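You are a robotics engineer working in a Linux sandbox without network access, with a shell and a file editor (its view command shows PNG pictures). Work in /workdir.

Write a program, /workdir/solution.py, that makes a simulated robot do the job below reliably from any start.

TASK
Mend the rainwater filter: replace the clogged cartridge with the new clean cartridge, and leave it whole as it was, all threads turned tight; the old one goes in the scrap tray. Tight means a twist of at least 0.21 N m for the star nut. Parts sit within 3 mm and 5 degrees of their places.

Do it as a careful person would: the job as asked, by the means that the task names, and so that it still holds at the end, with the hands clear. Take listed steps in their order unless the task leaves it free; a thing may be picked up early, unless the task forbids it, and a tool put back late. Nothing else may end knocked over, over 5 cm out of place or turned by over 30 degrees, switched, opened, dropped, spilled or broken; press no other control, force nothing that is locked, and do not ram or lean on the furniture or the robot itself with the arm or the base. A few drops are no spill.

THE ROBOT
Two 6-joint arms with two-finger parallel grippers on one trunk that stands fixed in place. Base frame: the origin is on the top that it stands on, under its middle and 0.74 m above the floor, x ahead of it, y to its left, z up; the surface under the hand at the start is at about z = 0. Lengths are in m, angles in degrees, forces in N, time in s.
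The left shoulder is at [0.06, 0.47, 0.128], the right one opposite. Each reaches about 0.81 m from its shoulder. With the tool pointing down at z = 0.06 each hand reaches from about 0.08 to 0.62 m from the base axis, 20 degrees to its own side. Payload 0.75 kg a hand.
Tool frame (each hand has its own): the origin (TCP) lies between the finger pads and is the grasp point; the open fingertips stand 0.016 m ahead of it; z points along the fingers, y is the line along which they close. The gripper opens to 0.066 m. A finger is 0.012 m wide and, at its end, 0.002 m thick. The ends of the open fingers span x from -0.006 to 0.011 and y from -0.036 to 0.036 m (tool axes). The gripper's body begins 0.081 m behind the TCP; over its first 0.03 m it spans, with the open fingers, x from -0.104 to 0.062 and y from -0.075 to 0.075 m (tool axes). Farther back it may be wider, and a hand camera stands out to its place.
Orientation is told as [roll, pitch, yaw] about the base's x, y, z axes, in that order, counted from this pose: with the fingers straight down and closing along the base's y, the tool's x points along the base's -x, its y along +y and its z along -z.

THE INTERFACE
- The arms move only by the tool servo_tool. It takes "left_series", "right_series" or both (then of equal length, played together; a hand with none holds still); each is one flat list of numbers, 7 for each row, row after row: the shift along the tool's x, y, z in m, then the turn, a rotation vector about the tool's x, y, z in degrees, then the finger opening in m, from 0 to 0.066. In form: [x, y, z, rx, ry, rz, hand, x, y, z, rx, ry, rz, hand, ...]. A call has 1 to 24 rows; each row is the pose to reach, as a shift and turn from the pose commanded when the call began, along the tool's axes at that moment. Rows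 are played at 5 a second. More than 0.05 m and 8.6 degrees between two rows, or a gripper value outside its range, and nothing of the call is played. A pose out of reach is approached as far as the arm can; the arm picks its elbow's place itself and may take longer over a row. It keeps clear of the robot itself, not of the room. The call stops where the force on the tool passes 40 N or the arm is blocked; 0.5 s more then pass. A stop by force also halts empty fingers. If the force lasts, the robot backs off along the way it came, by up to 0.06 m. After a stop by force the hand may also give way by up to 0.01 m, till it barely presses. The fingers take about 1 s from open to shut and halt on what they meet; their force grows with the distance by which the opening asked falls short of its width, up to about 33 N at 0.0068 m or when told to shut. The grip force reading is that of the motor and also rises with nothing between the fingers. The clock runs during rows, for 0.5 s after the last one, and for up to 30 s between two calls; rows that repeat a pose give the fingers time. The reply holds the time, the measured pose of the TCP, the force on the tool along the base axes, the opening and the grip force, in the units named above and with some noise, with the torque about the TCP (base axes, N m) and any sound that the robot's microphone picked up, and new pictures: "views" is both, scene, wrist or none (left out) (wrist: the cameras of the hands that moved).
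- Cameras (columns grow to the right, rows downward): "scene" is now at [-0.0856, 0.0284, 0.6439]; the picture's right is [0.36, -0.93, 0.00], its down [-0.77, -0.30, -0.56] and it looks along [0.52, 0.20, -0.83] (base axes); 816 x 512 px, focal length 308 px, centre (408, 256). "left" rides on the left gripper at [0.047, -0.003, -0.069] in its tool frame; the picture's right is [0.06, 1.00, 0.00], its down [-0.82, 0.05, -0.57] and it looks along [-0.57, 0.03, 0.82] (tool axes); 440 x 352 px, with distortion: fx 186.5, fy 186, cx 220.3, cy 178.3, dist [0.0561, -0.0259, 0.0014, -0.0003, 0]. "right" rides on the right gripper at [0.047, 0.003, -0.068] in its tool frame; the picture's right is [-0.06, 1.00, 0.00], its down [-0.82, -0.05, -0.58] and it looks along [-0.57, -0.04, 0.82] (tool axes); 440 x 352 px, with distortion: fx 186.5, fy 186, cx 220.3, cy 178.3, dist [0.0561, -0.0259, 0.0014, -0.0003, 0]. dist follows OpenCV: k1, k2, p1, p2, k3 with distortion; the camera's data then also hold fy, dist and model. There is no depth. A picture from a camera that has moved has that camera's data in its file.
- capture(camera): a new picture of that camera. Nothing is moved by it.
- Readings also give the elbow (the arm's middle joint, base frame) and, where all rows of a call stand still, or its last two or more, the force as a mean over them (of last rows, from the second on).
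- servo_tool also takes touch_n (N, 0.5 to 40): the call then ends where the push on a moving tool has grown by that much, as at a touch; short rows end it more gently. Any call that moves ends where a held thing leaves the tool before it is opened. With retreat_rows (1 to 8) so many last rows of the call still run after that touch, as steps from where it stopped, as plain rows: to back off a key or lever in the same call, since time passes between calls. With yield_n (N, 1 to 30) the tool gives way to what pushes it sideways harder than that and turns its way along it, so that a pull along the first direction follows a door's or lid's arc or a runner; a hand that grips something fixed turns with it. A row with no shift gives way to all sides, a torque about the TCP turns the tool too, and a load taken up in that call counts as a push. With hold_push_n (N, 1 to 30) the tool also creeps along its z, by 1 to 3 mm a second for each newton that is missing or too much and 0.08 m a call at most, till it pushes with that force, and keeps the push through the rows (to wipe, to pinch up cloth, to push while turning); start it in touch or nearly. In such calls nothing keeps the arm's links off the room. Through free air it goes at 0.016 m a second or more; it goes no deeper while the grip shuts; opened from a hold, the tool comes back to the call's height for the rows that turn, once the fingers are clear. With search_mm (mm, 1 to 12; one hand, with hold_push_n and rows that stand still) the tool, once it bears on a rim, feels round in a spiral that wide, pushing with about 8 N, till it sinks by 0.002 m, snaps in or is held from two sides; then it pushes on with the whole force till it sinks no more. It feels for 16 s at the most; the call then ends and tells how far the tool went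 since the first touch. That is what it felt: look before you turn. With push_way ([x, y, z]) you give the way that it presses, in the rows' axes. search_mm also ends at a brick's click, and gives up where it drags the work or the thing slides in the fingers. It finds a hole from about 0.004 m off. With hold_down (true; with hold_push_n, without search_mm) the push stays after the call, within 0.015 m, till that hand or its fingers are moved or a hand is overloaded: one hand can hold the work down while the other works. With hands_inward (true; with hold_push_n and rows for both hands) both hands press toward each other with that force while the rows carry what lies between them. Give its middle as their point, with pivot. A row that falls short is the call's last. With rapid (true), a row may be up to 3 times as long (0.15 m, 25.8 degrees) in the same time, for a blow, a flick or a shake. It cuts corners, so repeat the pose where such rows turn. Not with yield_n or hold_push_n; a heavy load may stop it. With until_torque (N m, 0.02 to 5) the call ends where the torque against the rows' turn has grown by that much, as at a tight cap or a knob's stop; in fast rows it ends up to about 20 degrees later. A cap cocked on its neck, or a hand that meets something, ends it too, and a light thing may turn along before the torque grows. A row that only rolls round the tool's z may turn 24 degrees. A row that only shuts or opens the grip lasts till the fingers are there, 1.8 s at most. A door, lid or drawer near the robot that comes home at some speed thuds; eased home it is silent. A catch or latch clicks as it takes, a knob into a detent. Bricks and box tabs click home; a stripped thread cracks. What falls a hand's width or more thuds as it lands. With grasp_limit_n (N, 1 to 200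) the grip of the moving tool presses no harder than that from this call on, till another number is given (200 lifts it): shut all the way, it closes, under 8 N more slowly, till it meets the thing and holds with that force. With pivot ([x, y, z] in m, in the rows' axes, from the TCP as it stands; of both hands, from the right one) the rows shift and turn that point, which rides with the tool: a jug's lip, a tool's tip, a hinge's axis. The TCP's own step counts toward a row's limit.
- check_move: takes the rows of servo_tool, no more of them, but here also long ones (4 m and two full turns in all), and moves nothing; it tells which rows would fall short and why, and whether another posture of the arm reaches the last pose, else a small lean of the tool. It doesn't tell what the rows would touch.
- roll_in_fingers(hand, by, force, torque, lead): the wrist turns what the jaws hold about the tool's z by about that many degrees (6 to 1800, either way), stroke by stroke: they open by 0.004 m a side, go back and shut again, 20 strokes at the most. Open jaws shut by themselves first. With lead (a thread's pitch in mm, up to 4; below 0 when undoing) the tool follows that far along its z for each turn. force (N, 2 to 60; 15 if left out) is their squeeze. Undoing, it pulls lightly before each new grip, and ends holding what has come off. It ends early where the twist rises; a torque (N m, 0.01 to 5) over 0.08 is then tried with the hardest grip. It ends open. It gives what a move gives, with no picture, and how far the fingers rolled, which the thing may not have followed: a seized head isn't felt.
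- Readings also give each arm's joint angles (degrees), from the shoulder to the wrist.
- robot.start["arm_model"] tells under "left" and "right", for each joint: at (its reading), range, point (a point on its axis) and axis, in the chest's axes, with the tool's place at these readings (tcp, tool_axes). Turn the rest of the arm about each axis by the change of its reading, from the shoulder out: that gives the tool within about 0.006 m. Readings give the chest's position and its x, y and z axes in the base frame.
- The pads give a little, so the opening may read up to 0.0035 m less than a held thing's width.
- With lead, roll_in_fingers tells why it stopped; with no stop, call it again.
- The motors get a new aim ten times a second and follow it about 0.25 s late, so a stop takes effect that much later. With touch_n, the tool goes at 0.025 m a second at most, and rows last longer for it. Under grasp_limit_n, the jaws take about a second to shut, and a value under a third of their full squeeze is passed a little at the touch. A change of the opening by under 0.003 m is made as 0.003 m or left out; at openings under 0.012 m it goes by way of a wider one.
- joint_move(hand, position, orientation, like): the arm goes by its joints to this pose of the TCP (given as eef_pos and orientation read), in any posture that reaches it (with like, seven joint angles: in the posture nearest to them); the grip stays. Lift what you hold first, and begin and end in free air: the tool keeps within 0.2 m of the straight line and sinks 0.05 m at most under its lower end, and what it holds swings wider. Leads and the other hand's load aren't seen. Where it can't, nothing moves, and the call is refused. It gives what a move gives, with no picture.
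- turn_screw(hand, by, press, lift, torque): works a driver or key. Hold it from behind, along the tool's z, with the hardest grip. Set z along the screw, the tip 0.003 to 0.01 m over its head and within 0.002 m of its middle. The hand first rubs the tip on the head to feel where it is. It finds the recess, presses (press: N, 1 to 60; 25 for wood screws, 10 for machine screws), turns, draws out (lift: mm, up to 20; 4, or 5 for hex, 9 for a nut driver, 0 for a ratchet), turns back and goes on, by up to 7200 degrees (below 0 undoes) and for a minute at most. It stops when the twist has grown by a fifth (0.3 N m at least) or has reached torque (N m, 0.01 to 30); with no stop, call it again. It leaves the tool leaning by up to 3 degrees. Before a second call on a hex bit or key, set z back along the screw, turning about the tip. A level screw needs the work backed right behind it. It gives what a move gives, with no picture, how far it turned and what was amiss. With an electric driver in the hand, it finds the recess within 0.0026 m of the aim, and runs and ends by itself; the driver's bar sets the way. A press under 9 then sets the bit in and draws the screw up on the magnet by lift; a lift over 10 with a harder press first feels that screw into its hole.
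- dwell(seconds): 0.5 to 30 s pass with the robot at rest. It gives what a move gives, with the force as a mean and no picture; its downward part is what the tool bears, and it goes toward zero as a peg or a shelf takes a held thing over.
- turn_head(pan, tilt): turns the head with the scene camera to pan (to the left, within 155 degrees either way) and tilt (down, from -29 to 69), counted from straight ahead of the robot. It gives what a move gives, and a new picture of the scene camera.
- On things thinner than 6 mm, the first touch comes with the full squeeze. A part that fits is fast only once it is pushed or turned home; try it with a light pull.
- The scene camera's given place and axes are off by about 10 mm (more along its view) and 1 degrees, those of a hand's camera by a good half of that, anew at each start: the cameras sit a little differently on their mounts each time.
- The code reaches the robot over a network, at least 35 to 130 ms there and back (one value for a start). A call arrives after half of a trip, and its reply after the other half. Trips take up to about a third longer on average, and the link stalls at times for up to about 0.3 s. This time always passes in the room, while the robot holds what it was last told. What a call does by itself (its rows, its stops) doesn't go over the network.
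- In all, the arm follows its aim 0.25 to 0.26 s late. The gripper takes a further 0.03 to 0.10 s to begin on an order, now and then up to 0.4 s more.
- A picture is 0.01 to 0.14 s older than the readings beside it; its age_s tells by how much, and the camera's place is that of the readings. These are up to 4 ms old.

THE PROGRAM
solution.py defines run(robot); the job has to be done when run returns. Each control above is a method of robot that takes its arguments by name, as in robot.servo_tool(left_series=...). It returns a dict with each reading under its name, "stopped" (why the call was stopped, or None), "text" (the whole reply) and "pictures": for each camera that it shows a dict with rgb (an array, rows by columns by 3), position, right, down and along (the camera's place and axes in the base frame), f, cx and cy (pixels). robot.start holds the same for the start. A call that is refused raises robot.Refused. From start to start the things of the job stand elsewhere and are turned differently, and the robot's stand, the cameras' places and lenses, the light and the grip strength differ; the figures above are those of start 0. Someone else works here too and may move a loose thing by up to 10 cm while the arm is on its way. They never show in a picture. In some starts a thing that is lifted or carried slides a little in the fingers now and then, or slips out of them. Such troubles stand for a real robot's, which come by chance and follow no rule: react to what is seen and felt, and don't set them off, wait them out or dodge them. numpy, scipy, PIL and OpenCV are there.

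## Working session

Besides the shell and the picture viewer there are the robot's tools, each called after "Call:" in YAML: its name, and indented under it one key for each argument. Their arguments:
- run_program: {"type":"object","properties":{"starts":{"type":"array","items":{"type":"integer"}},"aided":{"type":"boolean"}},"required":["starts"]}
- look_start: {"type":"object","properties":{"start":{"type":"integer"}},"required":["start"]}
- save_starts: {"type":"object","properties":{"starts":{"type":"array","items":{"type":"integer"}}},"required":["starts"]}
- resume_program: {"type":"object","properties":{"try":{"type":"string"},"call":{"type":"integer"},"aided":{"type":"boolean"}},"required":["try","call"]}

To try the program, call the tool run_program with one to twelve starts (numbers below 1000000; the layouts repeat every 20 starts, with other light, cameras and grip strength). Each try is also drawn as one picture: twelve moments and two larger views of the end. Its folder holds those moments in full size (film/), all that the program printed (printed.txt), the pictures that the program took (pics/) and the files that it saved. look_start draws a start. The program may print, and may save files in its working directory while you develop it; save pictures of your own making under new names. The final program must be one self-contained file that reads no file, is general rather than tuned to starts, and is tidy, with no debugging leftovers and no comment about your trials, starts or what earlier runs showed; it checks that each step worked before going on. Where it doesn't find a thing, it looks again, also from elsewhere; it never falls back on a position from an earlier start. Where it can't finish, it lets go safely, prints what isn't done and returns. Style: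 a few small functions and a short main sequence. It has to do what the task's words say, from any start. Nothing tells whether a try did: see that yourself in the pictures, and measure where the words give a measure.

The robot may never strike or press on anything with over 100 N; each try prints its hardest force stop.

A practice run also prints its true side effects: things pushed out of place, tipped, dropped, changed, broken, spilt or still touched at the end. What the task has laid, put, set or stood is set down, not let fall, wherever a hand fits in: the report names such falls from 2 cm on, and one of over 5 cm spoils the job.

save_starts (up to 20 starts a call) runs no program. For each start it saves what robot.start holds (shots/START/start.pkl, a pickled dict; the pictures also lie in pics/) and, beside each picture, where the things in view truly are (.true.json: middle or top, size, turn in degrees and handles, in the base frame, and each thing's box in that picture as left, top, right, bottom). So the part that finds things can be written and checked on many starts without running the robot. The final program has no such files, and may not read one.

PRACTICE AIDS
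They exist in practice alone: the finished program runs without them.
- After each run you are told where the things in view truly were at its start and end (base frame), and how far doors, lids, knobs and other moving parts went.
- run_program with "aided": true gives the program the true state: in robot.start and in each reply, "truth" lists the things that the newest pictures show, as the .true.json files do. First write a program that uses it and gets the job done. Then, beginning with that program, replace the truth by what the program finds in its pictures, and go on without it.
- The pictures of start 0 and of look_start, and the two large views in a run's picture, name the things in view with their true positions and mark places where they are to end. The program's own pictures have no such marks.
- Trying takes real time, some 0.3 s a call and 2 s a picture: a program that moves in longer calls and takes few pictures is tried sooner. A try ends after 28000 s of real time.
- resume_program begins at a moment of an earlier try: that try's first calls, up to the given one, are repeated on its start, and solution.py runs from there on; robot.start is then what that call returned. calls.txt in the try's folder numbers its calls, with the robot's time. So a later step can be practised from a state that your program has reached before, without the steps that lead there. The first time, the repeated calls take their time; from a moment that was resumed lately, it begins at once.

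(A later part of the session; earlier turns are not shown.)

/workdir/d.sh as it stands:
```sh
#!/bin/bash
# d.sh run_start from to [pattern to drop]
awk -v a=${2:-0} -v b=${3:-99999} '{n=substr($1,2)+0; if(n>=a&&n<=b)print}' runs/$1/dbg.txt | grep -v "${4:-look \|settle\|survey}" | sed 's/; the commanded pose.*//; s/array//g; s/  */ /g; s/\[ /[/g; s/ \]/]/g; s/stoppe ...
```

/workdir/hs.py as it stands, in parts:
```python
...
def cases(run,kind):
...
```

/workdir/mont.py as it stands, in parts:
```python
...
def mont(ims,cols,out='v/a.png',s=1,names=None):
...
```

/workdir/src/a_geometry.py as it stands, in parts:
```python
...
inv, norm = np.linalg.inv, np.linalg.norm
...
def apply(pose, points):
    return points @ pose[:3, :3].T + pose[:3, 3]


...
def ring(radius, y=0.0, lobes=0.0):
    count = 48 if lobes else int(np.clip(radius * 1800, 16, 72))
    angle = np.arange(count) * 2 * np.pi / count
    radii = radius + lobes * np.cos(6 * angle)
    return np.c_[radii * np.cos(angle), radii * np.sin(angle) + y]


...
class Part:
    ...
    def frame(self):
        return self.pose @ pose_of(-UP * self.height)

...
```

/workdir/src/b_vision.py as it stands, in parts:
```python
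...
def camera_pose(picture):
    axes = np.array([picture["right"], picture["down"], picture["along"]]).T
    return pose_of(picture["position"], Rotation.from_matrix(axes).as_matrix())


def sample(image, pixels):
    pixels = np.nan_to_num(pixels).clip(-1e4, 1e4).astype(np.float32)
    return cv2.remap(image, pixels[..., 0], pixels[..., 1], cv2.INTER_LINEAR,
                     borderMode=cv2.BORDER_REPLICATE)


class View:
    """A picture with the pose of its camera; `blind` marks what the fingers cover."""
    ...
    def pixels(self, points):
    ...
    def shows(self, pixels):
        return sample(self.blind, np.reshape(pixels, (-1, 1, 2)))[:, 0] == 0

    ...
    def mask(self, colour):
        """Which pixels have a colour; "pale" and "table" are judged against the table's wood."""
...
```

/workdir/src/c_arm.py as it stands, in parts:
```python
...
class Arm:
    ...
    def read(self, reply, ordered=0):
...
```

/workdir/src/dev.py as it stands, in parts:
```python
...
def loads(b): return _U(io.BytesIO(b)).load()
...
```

```bash
cd /workdir && cat mont.py; ls runs/016_start6/pics | tail -5; python3 mont.py 3 0.6 runs/016_start6/o0494.jpg runs/016_start8/o0465.jpg runs/016_start8/o0481.jpg runs/016_start4/o0271.jpg runs/016_start4/o0274.jpg runs/016_start4/o0277.jpg; cat hs.py
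```

```text
import sys,cv2,numpy as np
def mont(ims,cols,out='v/a.png',s=1,names=None):
    h=max(i.shape[0] for i in ims);w=max(i.shape[1] for i in ims)
    o=[]
    for k,i in enumerate(ims):
        c=np.zeros((h,w,3),np.uint8);c[:i.shape[0],:i.shape[1]]=i
        if s!=1:c=cv2.resize(c,None,fx=s,fy=s,interpolation=cv2.INTER_CUBIC if s>1 else cv2.INTER_AREA)
        if names: cv2.putText(c,str(names[k]),(4,c.shape[0]-6),0,0.45,(0,255,0),1)
        o.append(c)
    while len(o)%cols:o.append(o[0]*0)
    cv2.imwrite(out,np.vstack([np.hstack(o[i:i+cols]) for i in range(0,len(o),cols)]))
if __name__=='__main__':
    f=sys.argv[3:]
    mont([cv2.imread(x) for x in f],int(sys.argv[1]),s=float(sys.argv[2]),names=[x.split('/')[-1][:-4] for x in f])
611_scene.png
615_right.json
615_right.png
621_scene.json
621_scene.png
"""offline access to the wrist shots of aided runs"""
import solution as S
from solution import *
from mont import mont
import glob,re,os,copy
S.dbg=lambda *a:0
def cases(run,kind):
    d=f'runs/{run}'
    st,log=pickle.load(open(d+'/log.pkl','rb'));shots={n:(p,parts) for n,p,parts in pickle.load(open(d+'/shots.pkl','rb'))}
    states=pickle.load(open(d+'/states.pkl','rb'));b=loads(states[min(states)])[0]
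    files={};k=0;pics=sorted(glob.glob(d+'/pics/*.png'))[3:]
    for n,(c,a,o) in enumerate(log,1):
        for cam in o['pictures']: files[n]=(pics[k],cam);k+=1
    for l in open(d+'/dbg.txt'):
        m=re.match(r'\[(\d+) \S+\] '+kind+r' (left nut|right nut|cover|strainer|clogged cartridge|clean cartridge)',l)
        if not m:continue
        n=int(m[1]);f,cam=files[n];assert cam in f
        pic={**log[n-1][2]['pictures'][cam],'rgb':cv2.imread(f)[...,::-1]};arm=b.arms[cam=='right']
        v=View(pic,shots[n][0]);arm.pose=v.pose@inv(arm.mount)
        op=[o[cam+'_opening'] for c,a,o in log[:n] if cam+'_opening' in o][-1];blind_fingers(v,arm.pose,op)
        P={p.name:p for p in (b.base,b.cover,b.strainer,b.old,b.new,*b.nuts,b.tray)}
        for name,pose,fixed in shots[n][1]:P[name].pose,P[name].fixed=pose,fixed
        part=P[m[2]];T=[o['truth'] for c,a,o in log[:n] if o.get('truth')][-1]
        T=[t for t in T if m[2].split()[-1] in t['name'] and ('cartr' not in m[2] or m[2] in t['name'])]
        T=min(T,key=lambda t:norm(np.array(t['centre'][:2])-part.pose[:2,3]),default=None)
        yield n,b,arm,v,part,T
```

View /workdir/v/a.png

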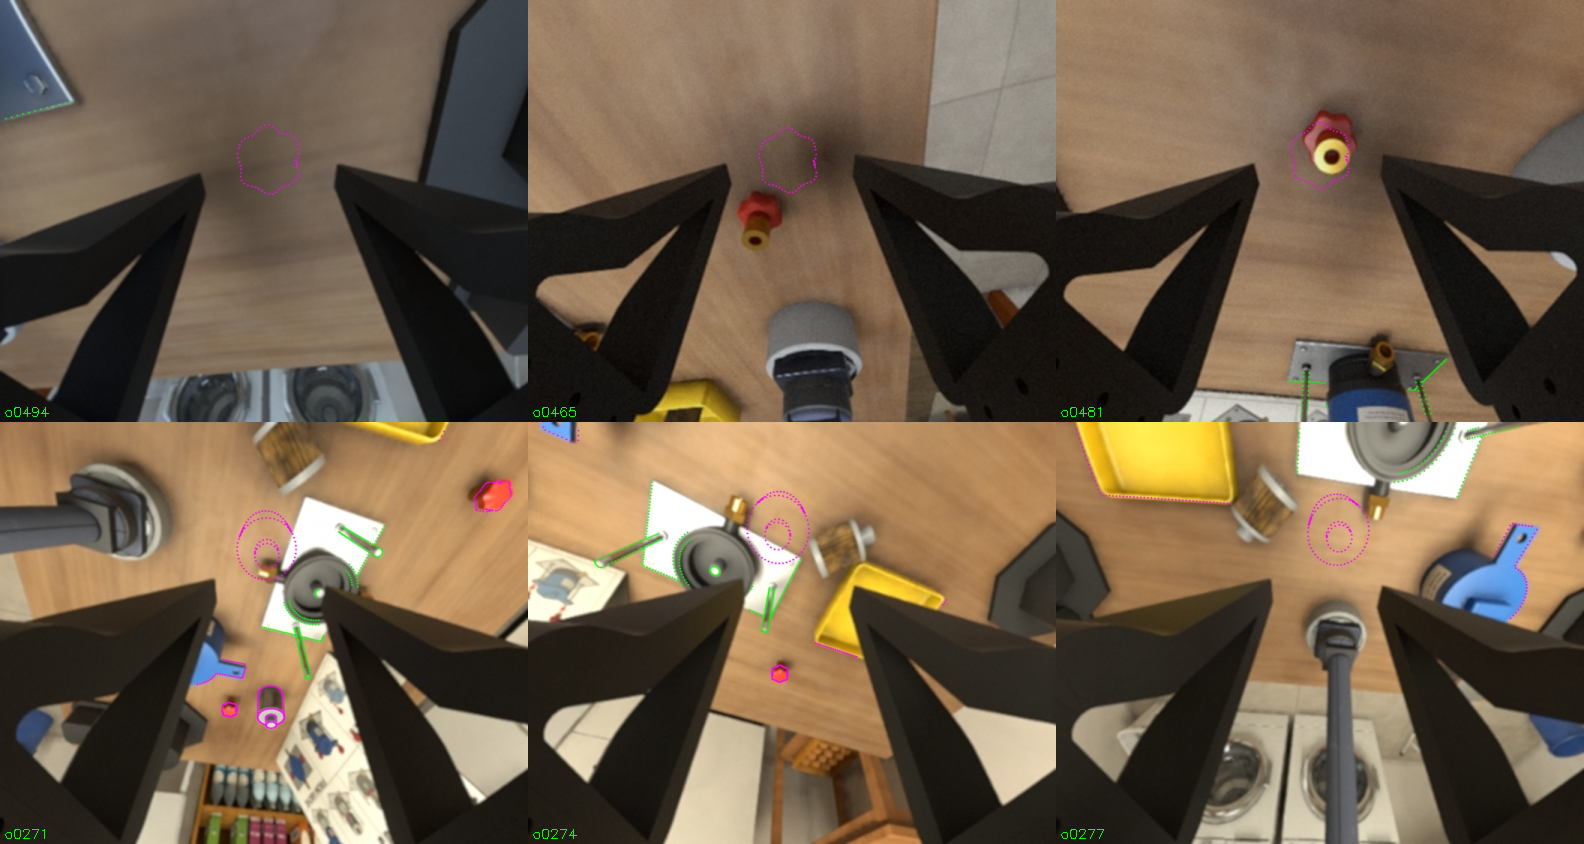

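```bash
cd /workdir && cat >> hs.py <<'E'
def head_views(run):
    """(call, bench as of the last checkpoint before, view, truth)"""
    d=f'runs/{run}'
    st,log=pickle.load(open(d+'/log.pkl','rb'));states=pickle.load(open(d+'/states.pkl','rb'))
    k=0;pics=sorted(glob.glob(d+'/pics/*.png'))[3:]
    for n,(c,a,o) in enumerate(log,1):
        for cam in o['pictures']:
            f=pics[k];k+=1
            if cam=='scene' and any(s<=n for s in states):
                b=loads(states[max(s for s in states if s<=n)])[0]
                pic={**o['pictures'][cam],'rgb':cv2.imread(f)[...,::-1]}
                yield n,b,View(pic,camera_pose(pic)@b.head_error),o.get('truth')
E
cat > t17.py <<'E'
from hs import *
ims=[]
for run,N in (('016_start4',266),('016_start6',225),('016_start8',470)):
    for n,b,v,T in head_views(run):
        if n==N:
            m=np.dstack([v.mask('pale')*255,v.mask('table')*90,v.mask('red')*255]).astype(np.uint8)
            ims+=[v.rgb[130:512,120:700,::-1],m[130:512,120:700]]
mont(ims,2,s=1.3)
E
python3 t17.py; ./d.sh 016_start6 486 505 settle
```

```text
[486 855.1] look left 0.854 137 [-0.42 0.01 0.44 -0.06 0.12 0.09]
[486 855.1] merit left nut [0.92 0.9 0.22] 0.923
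[486 855.1] standing left nut (([-0.27, 0.12, -0.17, -0.01, -0.02, 7.92]), ([163.64, 3.28, 156.53])) [([0.17, 0.012, 0.142], -41.0, 0), ([0.215, -0.328, 0.013], 97.0, 73)]
[486 855.1] checkpoint
[486 855.1] travel left [163.34 6.37 203.49] [191.77 218.18] [220.19 429.99 317.9] [203.49 203.49 317.9] 0
[490 862.5] survey clogged cartridge [1.5 -0.47 -5.02 -0.06 -0.24 2.]
[490 862.5] seek right nut 1 [0.12 0.13 0.13 0.15]
[490 862.5] survey right nut None
[490 862.5] survey scrap tray [-0.35 -0.57 0. 0. 0. 0.01]
[490 862.5] grip right nut right 0 0.0172 0.0535
[490 862.5] travel right [218.11 -431.85 317.52] [80. -300.] [61.33 -281.85 78.33] [317.52 204.72 93.98] 0
[494 871.2] look right 0.917 12 [0. 0. 0. 0. 0. 0.]
[494 871.2] seek right nut 1 [0. 0. 0. 0.]
[494 871.2] standing right nut None [([0.17, 0.012, 0.142], -41.0, 0), ([0.215, -0.328, 0.013], 97.0, 73)]
[494 871.2] MISHAP the right nut is not where it was [([0.17, 0.012, 0.142], -41.0, 0), ([0.215, -0.328, 0.013], 97.0, 73)]
[496 873.9] travel right [61.98 -282.57 121.19] [80. -300.] [220.01 -430.01 317.9] [121.19 204.01 317.9] 0
[499 881.9] seek right nut 4 [0.2 0.17 0.2 0.17 0.67 0.73 0.7 0.68 0. 0. 0. 0. 0.1 0.1 0.15 0.]
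[499 881.9] found right nut [205.56 -324.16 32.9] [([0.17, 0.012, 0.142], -41.0, 0), ([0.215, -0.328, 0.013], 97.0, 73)]
[500 883.3] survey clogged cartridge [1.49 -0.48 -5. -0.08 -0.26 0.7]
[500 883.3] seek right nut 3 [0.73 0.72 0.71 0.72 0.73 0.7 0.73 0.7 0.7 0.68 0.65 0.68]
[500 883.3] survey right nut [0.21 0.16 0.1 0.01 -0.01 -2.11]
[500 883.3] survey scrap tray [-0.3 -0.63 0. 0. 0. 0.18]
[500 883.3] grip right nut right 0 0.0914 0.0535
[500 883.3] travel right [218.01 -429.14 322.07] [211.79 -376.65] [205.56 -324.16 77.9] [322.07 204.51 204.3] 0
[504 889.1] look right 1 1 [0. 0. 0. 0. 0. 0.]
[504 889.1] seek right nut 2 [0.12 0.27 0.16 0.27 0.31 0.46 0.33 0.3]
[504 889.1] standing right nut None [([0.17, 0.012, 0.142], -41.0, 0), ([0.215, -0.328, 0.013], 97.0, 73)]
[504 889.1] MISHAP the right nut is not where it was [([0.17, 0.012, 0.142], -41.0, 0), ([0.215, -0.328, 0.013], 97.0, 73)]
```

View /workdir/v/a.png

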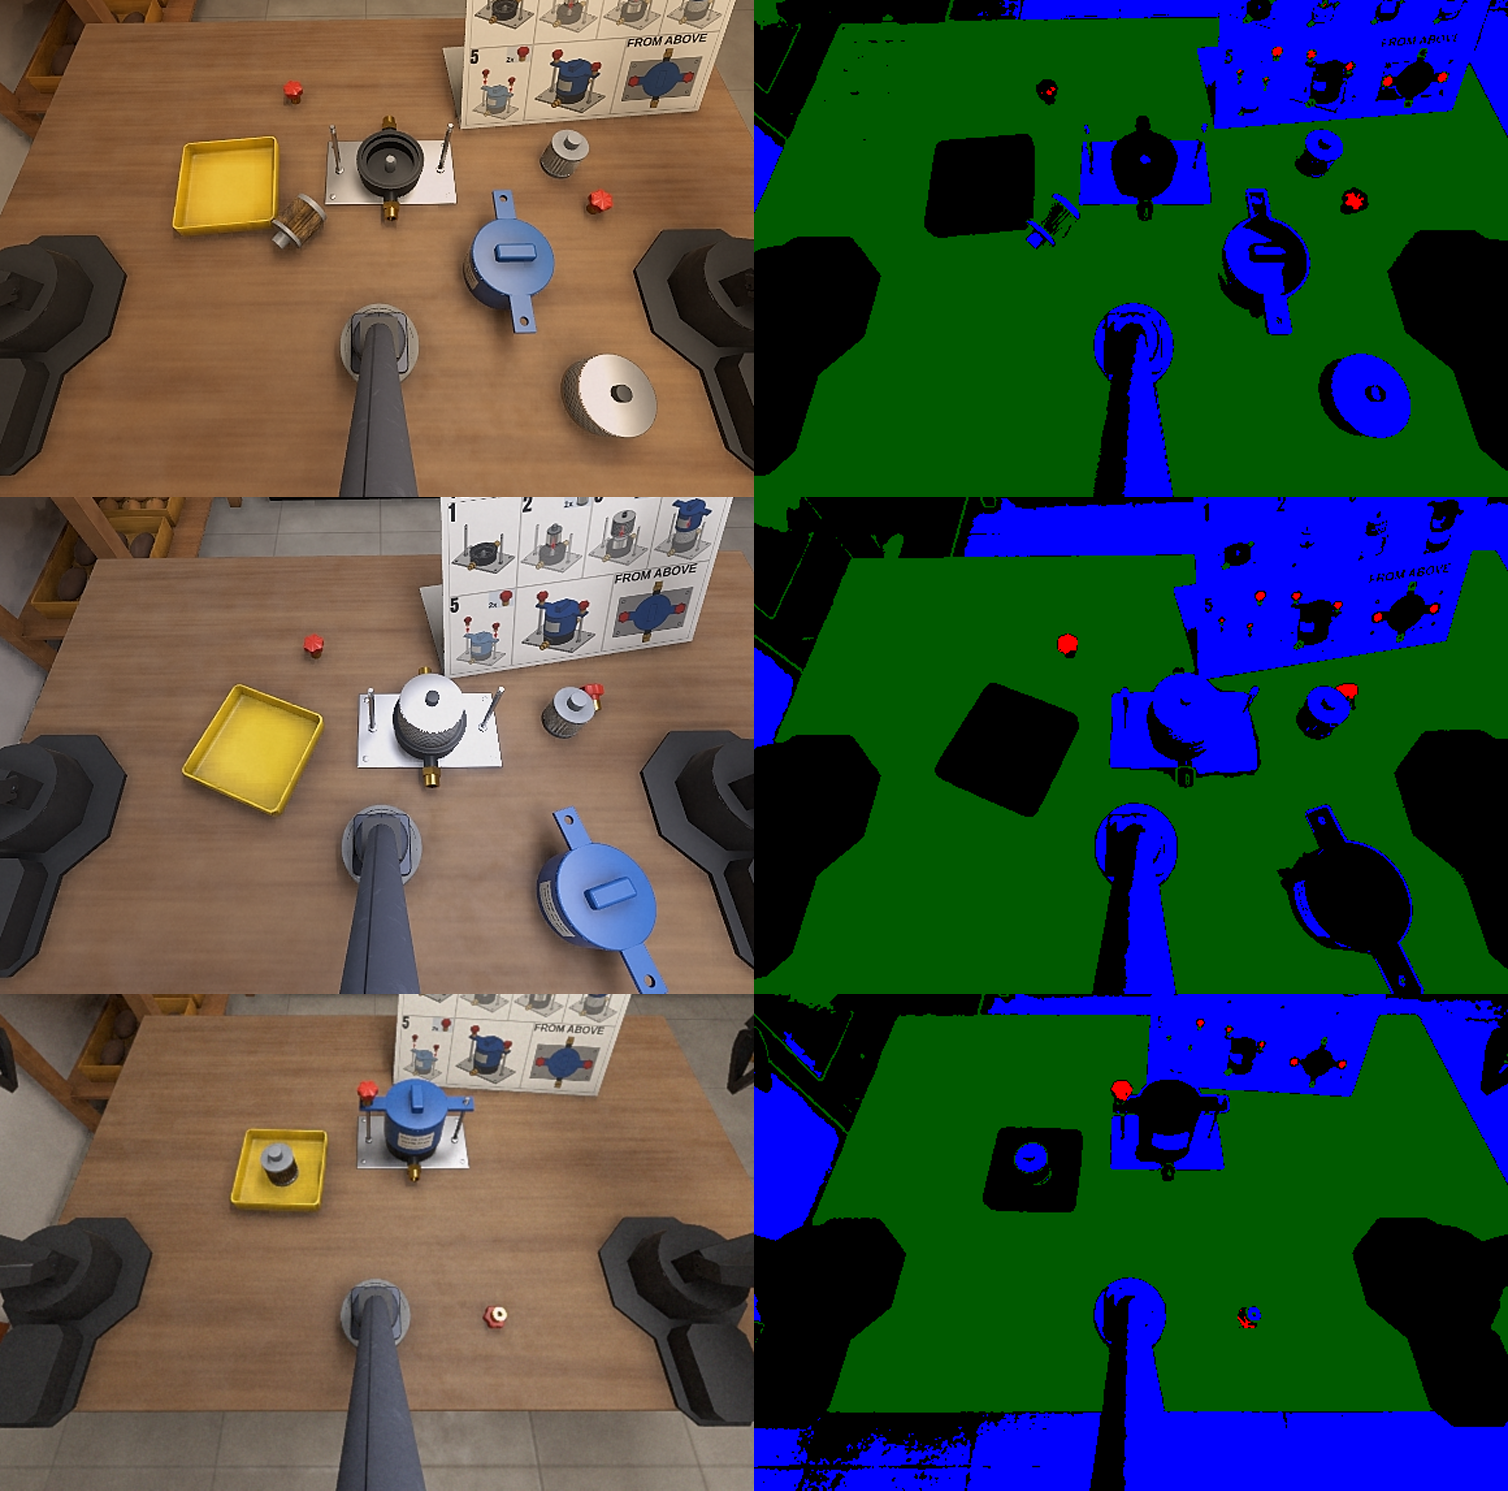

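```bash
cd /workdir && cat > t18.py <<'E'
"""colours of the parts against the wood"""
from hs import *
import matplotlib; matplotlib.use('Agg'); import matplotlib.pyplot as plt
D={}
def tints(v):
    tint=np.log(v.smooth+8);red,green,blue=np.moveaxis(v.smooth+8,2,0)
    woody=(abs(red/green-1.3)<0.2)&(abs(green/blue-1.4)<0.3)
    w=np.median(tint[woody],axis=0) if woody.any() else 0
    return (tint-w).astype(np.float32),w,woody.mean()
def add(v,part,kind):
    t,w,f=tints(v)
    pr=part.prisms[0];r=norm(pr.corners,axis=1).min()
    pts=np.vstack([np.c_[ring(r*k),np.full(len(ring(r*k)),pr.top)] for k in (.6,.8)])
    px=v.pixels(apply(part.frame(),pts));px=px[v.shows(px)]
    if len(px):
        s=sample(t,px[:,None])[:,0];D.setdefault((part.name.split()[-1],kind),[]).append(s[::3])
    D.setdefault(('wood',kind),[]).append(np.r_[w,f][None])
for run in sorted(glob.glob('runs/01[56]_start*')):
    run=run[5:]
    for n,b,v,T in list(head_views(run))[::2]:
        for p in b.parts:
            if p.name in('base',):continue
            if p.fixed and p.name in ('strainer','clogged cartridge','clean cartridge'):continue
            if p is b.tray:
                t,w,f=tints(v);px=v.pixels(apply(p.pose,np.c_[ring(.055),np.full(72,.004)]));D.setdefault(('tray','head'),[]).append(sample(t,px[::4,None])[:,0]);continue
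            add(v,p,'head')
    for n,b,arm,v,part,T in cases(run,'standing'): add(v,part,'wrist')
pickle.dump(D,open('v/col.pkl','wb'))
fig,ax=plt.subplots(1,2,figsize=(16,8))
for a,kind in zip(ax,('head','wrist')):
    for name,c in (('tray','y'),('cover','b'),('strainer','k'),('cartridge','c'),('nut','r')):
        if (name,kind) in D:
            s=np.vstack(D[name,kind]);a.plot(s[:,0]-s[:,1],s[:,2]-s[:,1],'.',c=c,ms=2,alpha=.4)
    a.grid();a.set_xlabel('r-g');a.set_ylabel('b-g')
    w=np.vstack(D['wood',kind]);print(kind,np.percentile(np.c_[np.exp(w[:,0]-w[:,1]),np.exp(w[:,1]-w[:,2]),w[:,3]],[0,5,50,95,100],axis=0))
plt.tight_layout();plt.savefig('v/a.png',dpi=80)
E
time python3 t18.py; python3 -c "
import pickle
st,log=pickle.load(open('runs/016_start8/log.pkl','rb'));print(st['arm_model']['right']['range'])"
```

```text
[[-175.0, 175.0], [-104.0, 70.0], [0.0, 0.0], [2.0, 178.0], [-175.0, 175.0], [-105.0, 126.0], [-175.0, 175.0]]Traceback (most recent call last):
  File "/workdir/t18.py", line 3, in <module>
    import matplotlib; matplotlib.use('Agg'); import matplotlib.pyplot as plt
    ^^^^^^^^^^^^^^^^^
ModuleNotFoundError: No module named 'matplotlib'

real	0m0.733s
user	0m0.637s
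sys	0m0.116s
```

View /workdir/v/a.png

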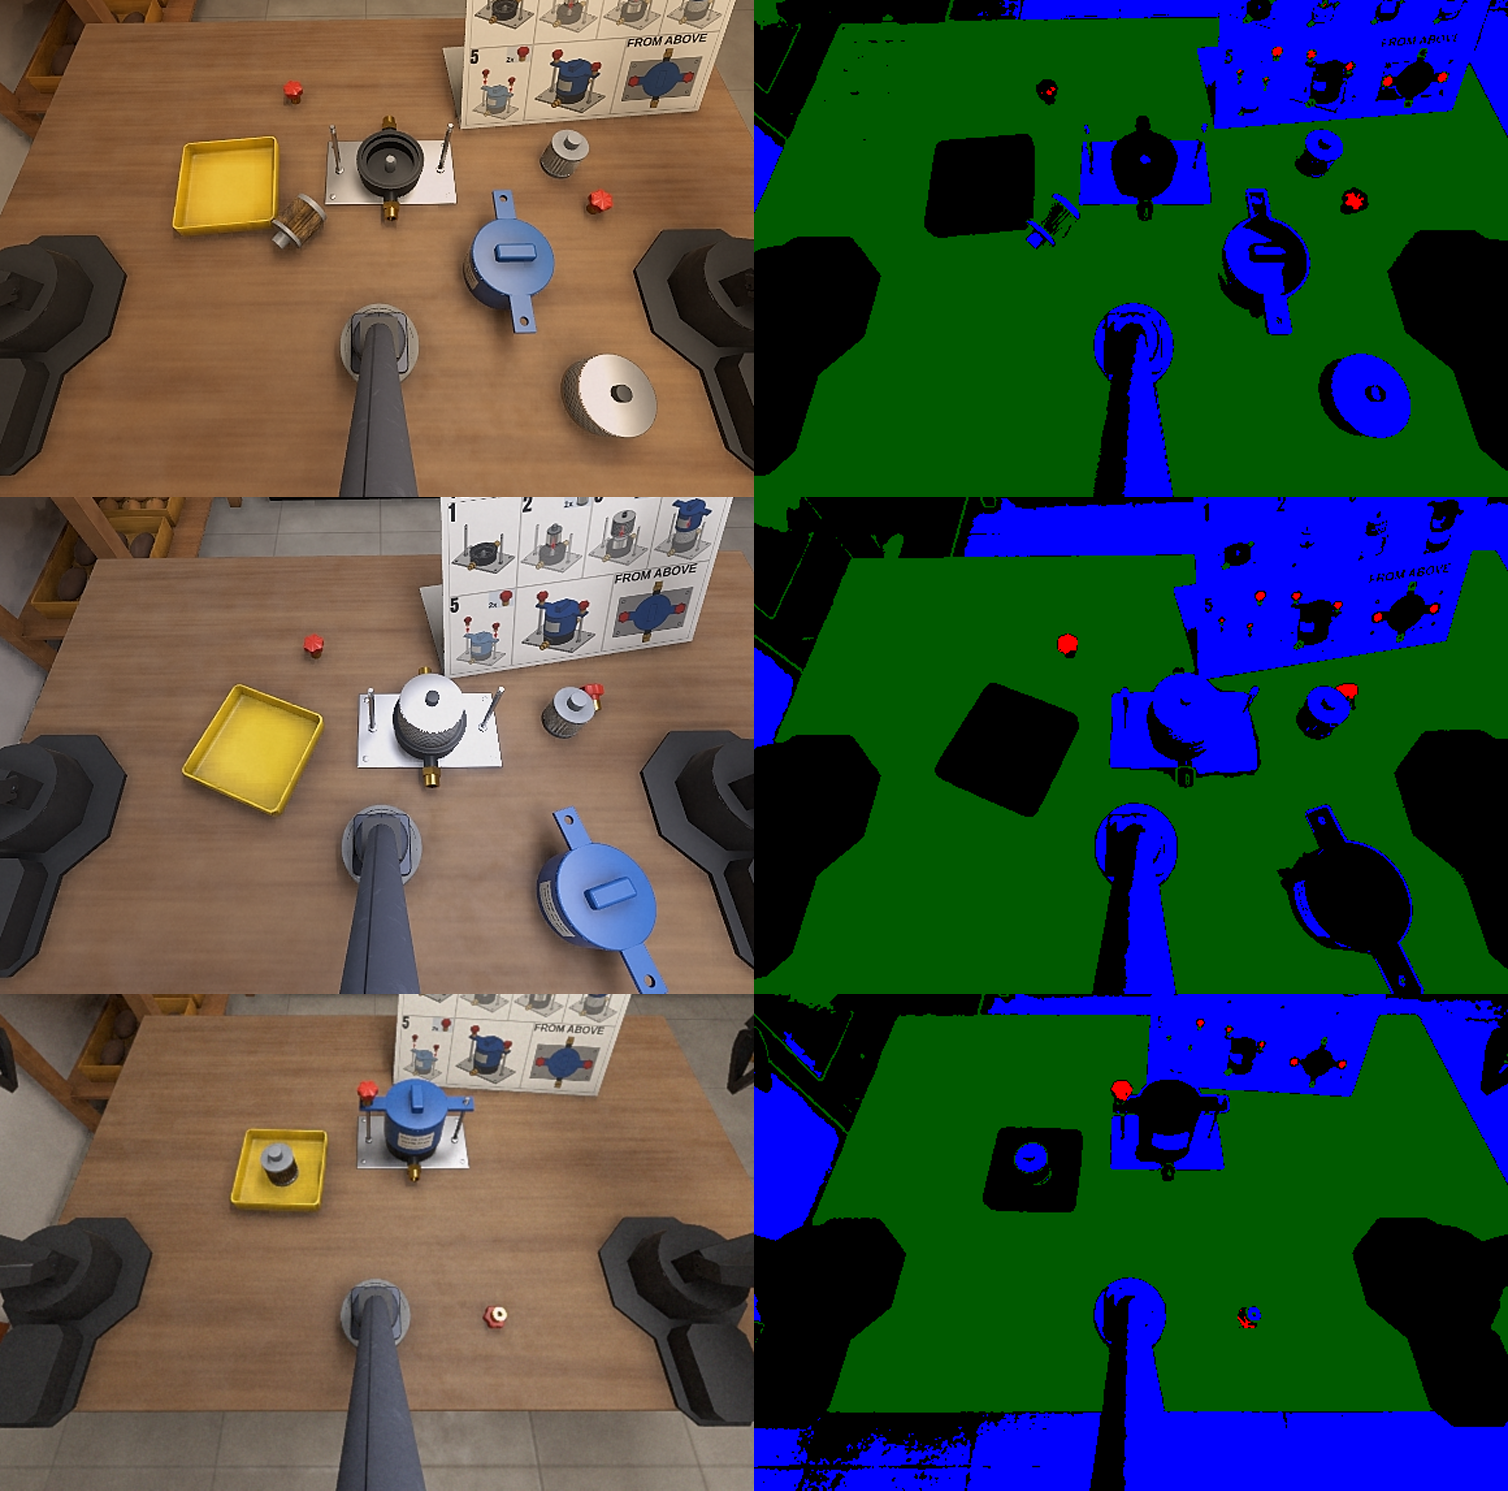

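```bash
cd /workdir && python3 - <<'E'
s=open('t18.py').read()
s=s.replace("import matplotlib; matplotlib.use('Agg'); import matplotlib.pyplot as plt\n","")
s=s[:s.index("fig,ax")]+'''ims=[]
for kind in ('head','wrist'):
    im=np.full((560,560,3),255,np.uint8);f=lambda x,y:(int(280+x*200),int(320-y*200))
    for k in np.arange(-1.4,1.5,.2):
        c=(0,0,0) if abs(k)<.01 else (220,220,220);cv2.line(im,f(k,-2),f(k,2),c);cv2.line(im,f(-2,k),f(2,k),c)
    for name,c in (('tray',(0,200,200)),('cover',(255,0,0)),('strainer',(60,60,60)),('cartridge',(0,160,0)),('nut',(0,0,255))):
        if (name,kind) in D:
            s=np.vstack(D[name,kind])
            for p in s[::max(1,len(s)//2500)]:cv2.circle(im,f(p[0]-p[1],p[2]-p[1]),1,c,-1)
    ims.append(im)
    w=np.vstack(D['wood',kind]);print(kind,np.percentile(np.c_[np.exp(w[:,0]-w[:,1]),np.exp(w[:,1]-w[:,2]),w[:,3]],[0,5,50,95,100],axis=0))
mont(ims,2)
'''
open('t18.py','w').write(s)
E
time python3 t18.py
```

```text
head [[1.25 1.25 0.39]
 [1.26 1.25 0.41]
 [1.29 1.37 0.53]
 [1.35 1.44 0.86]
 [1.36 1.44 0.87]]
wrist [[1.14 1.16 0.25]
 [1.15 1.18 0.34]
 [1.28 1.34 0.58]
 [1.34 1.43 0.86]
 [1.43 1.48 0.96]]
real	0m33.065s
user	0m31.586s
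sys	0m0.587s
```

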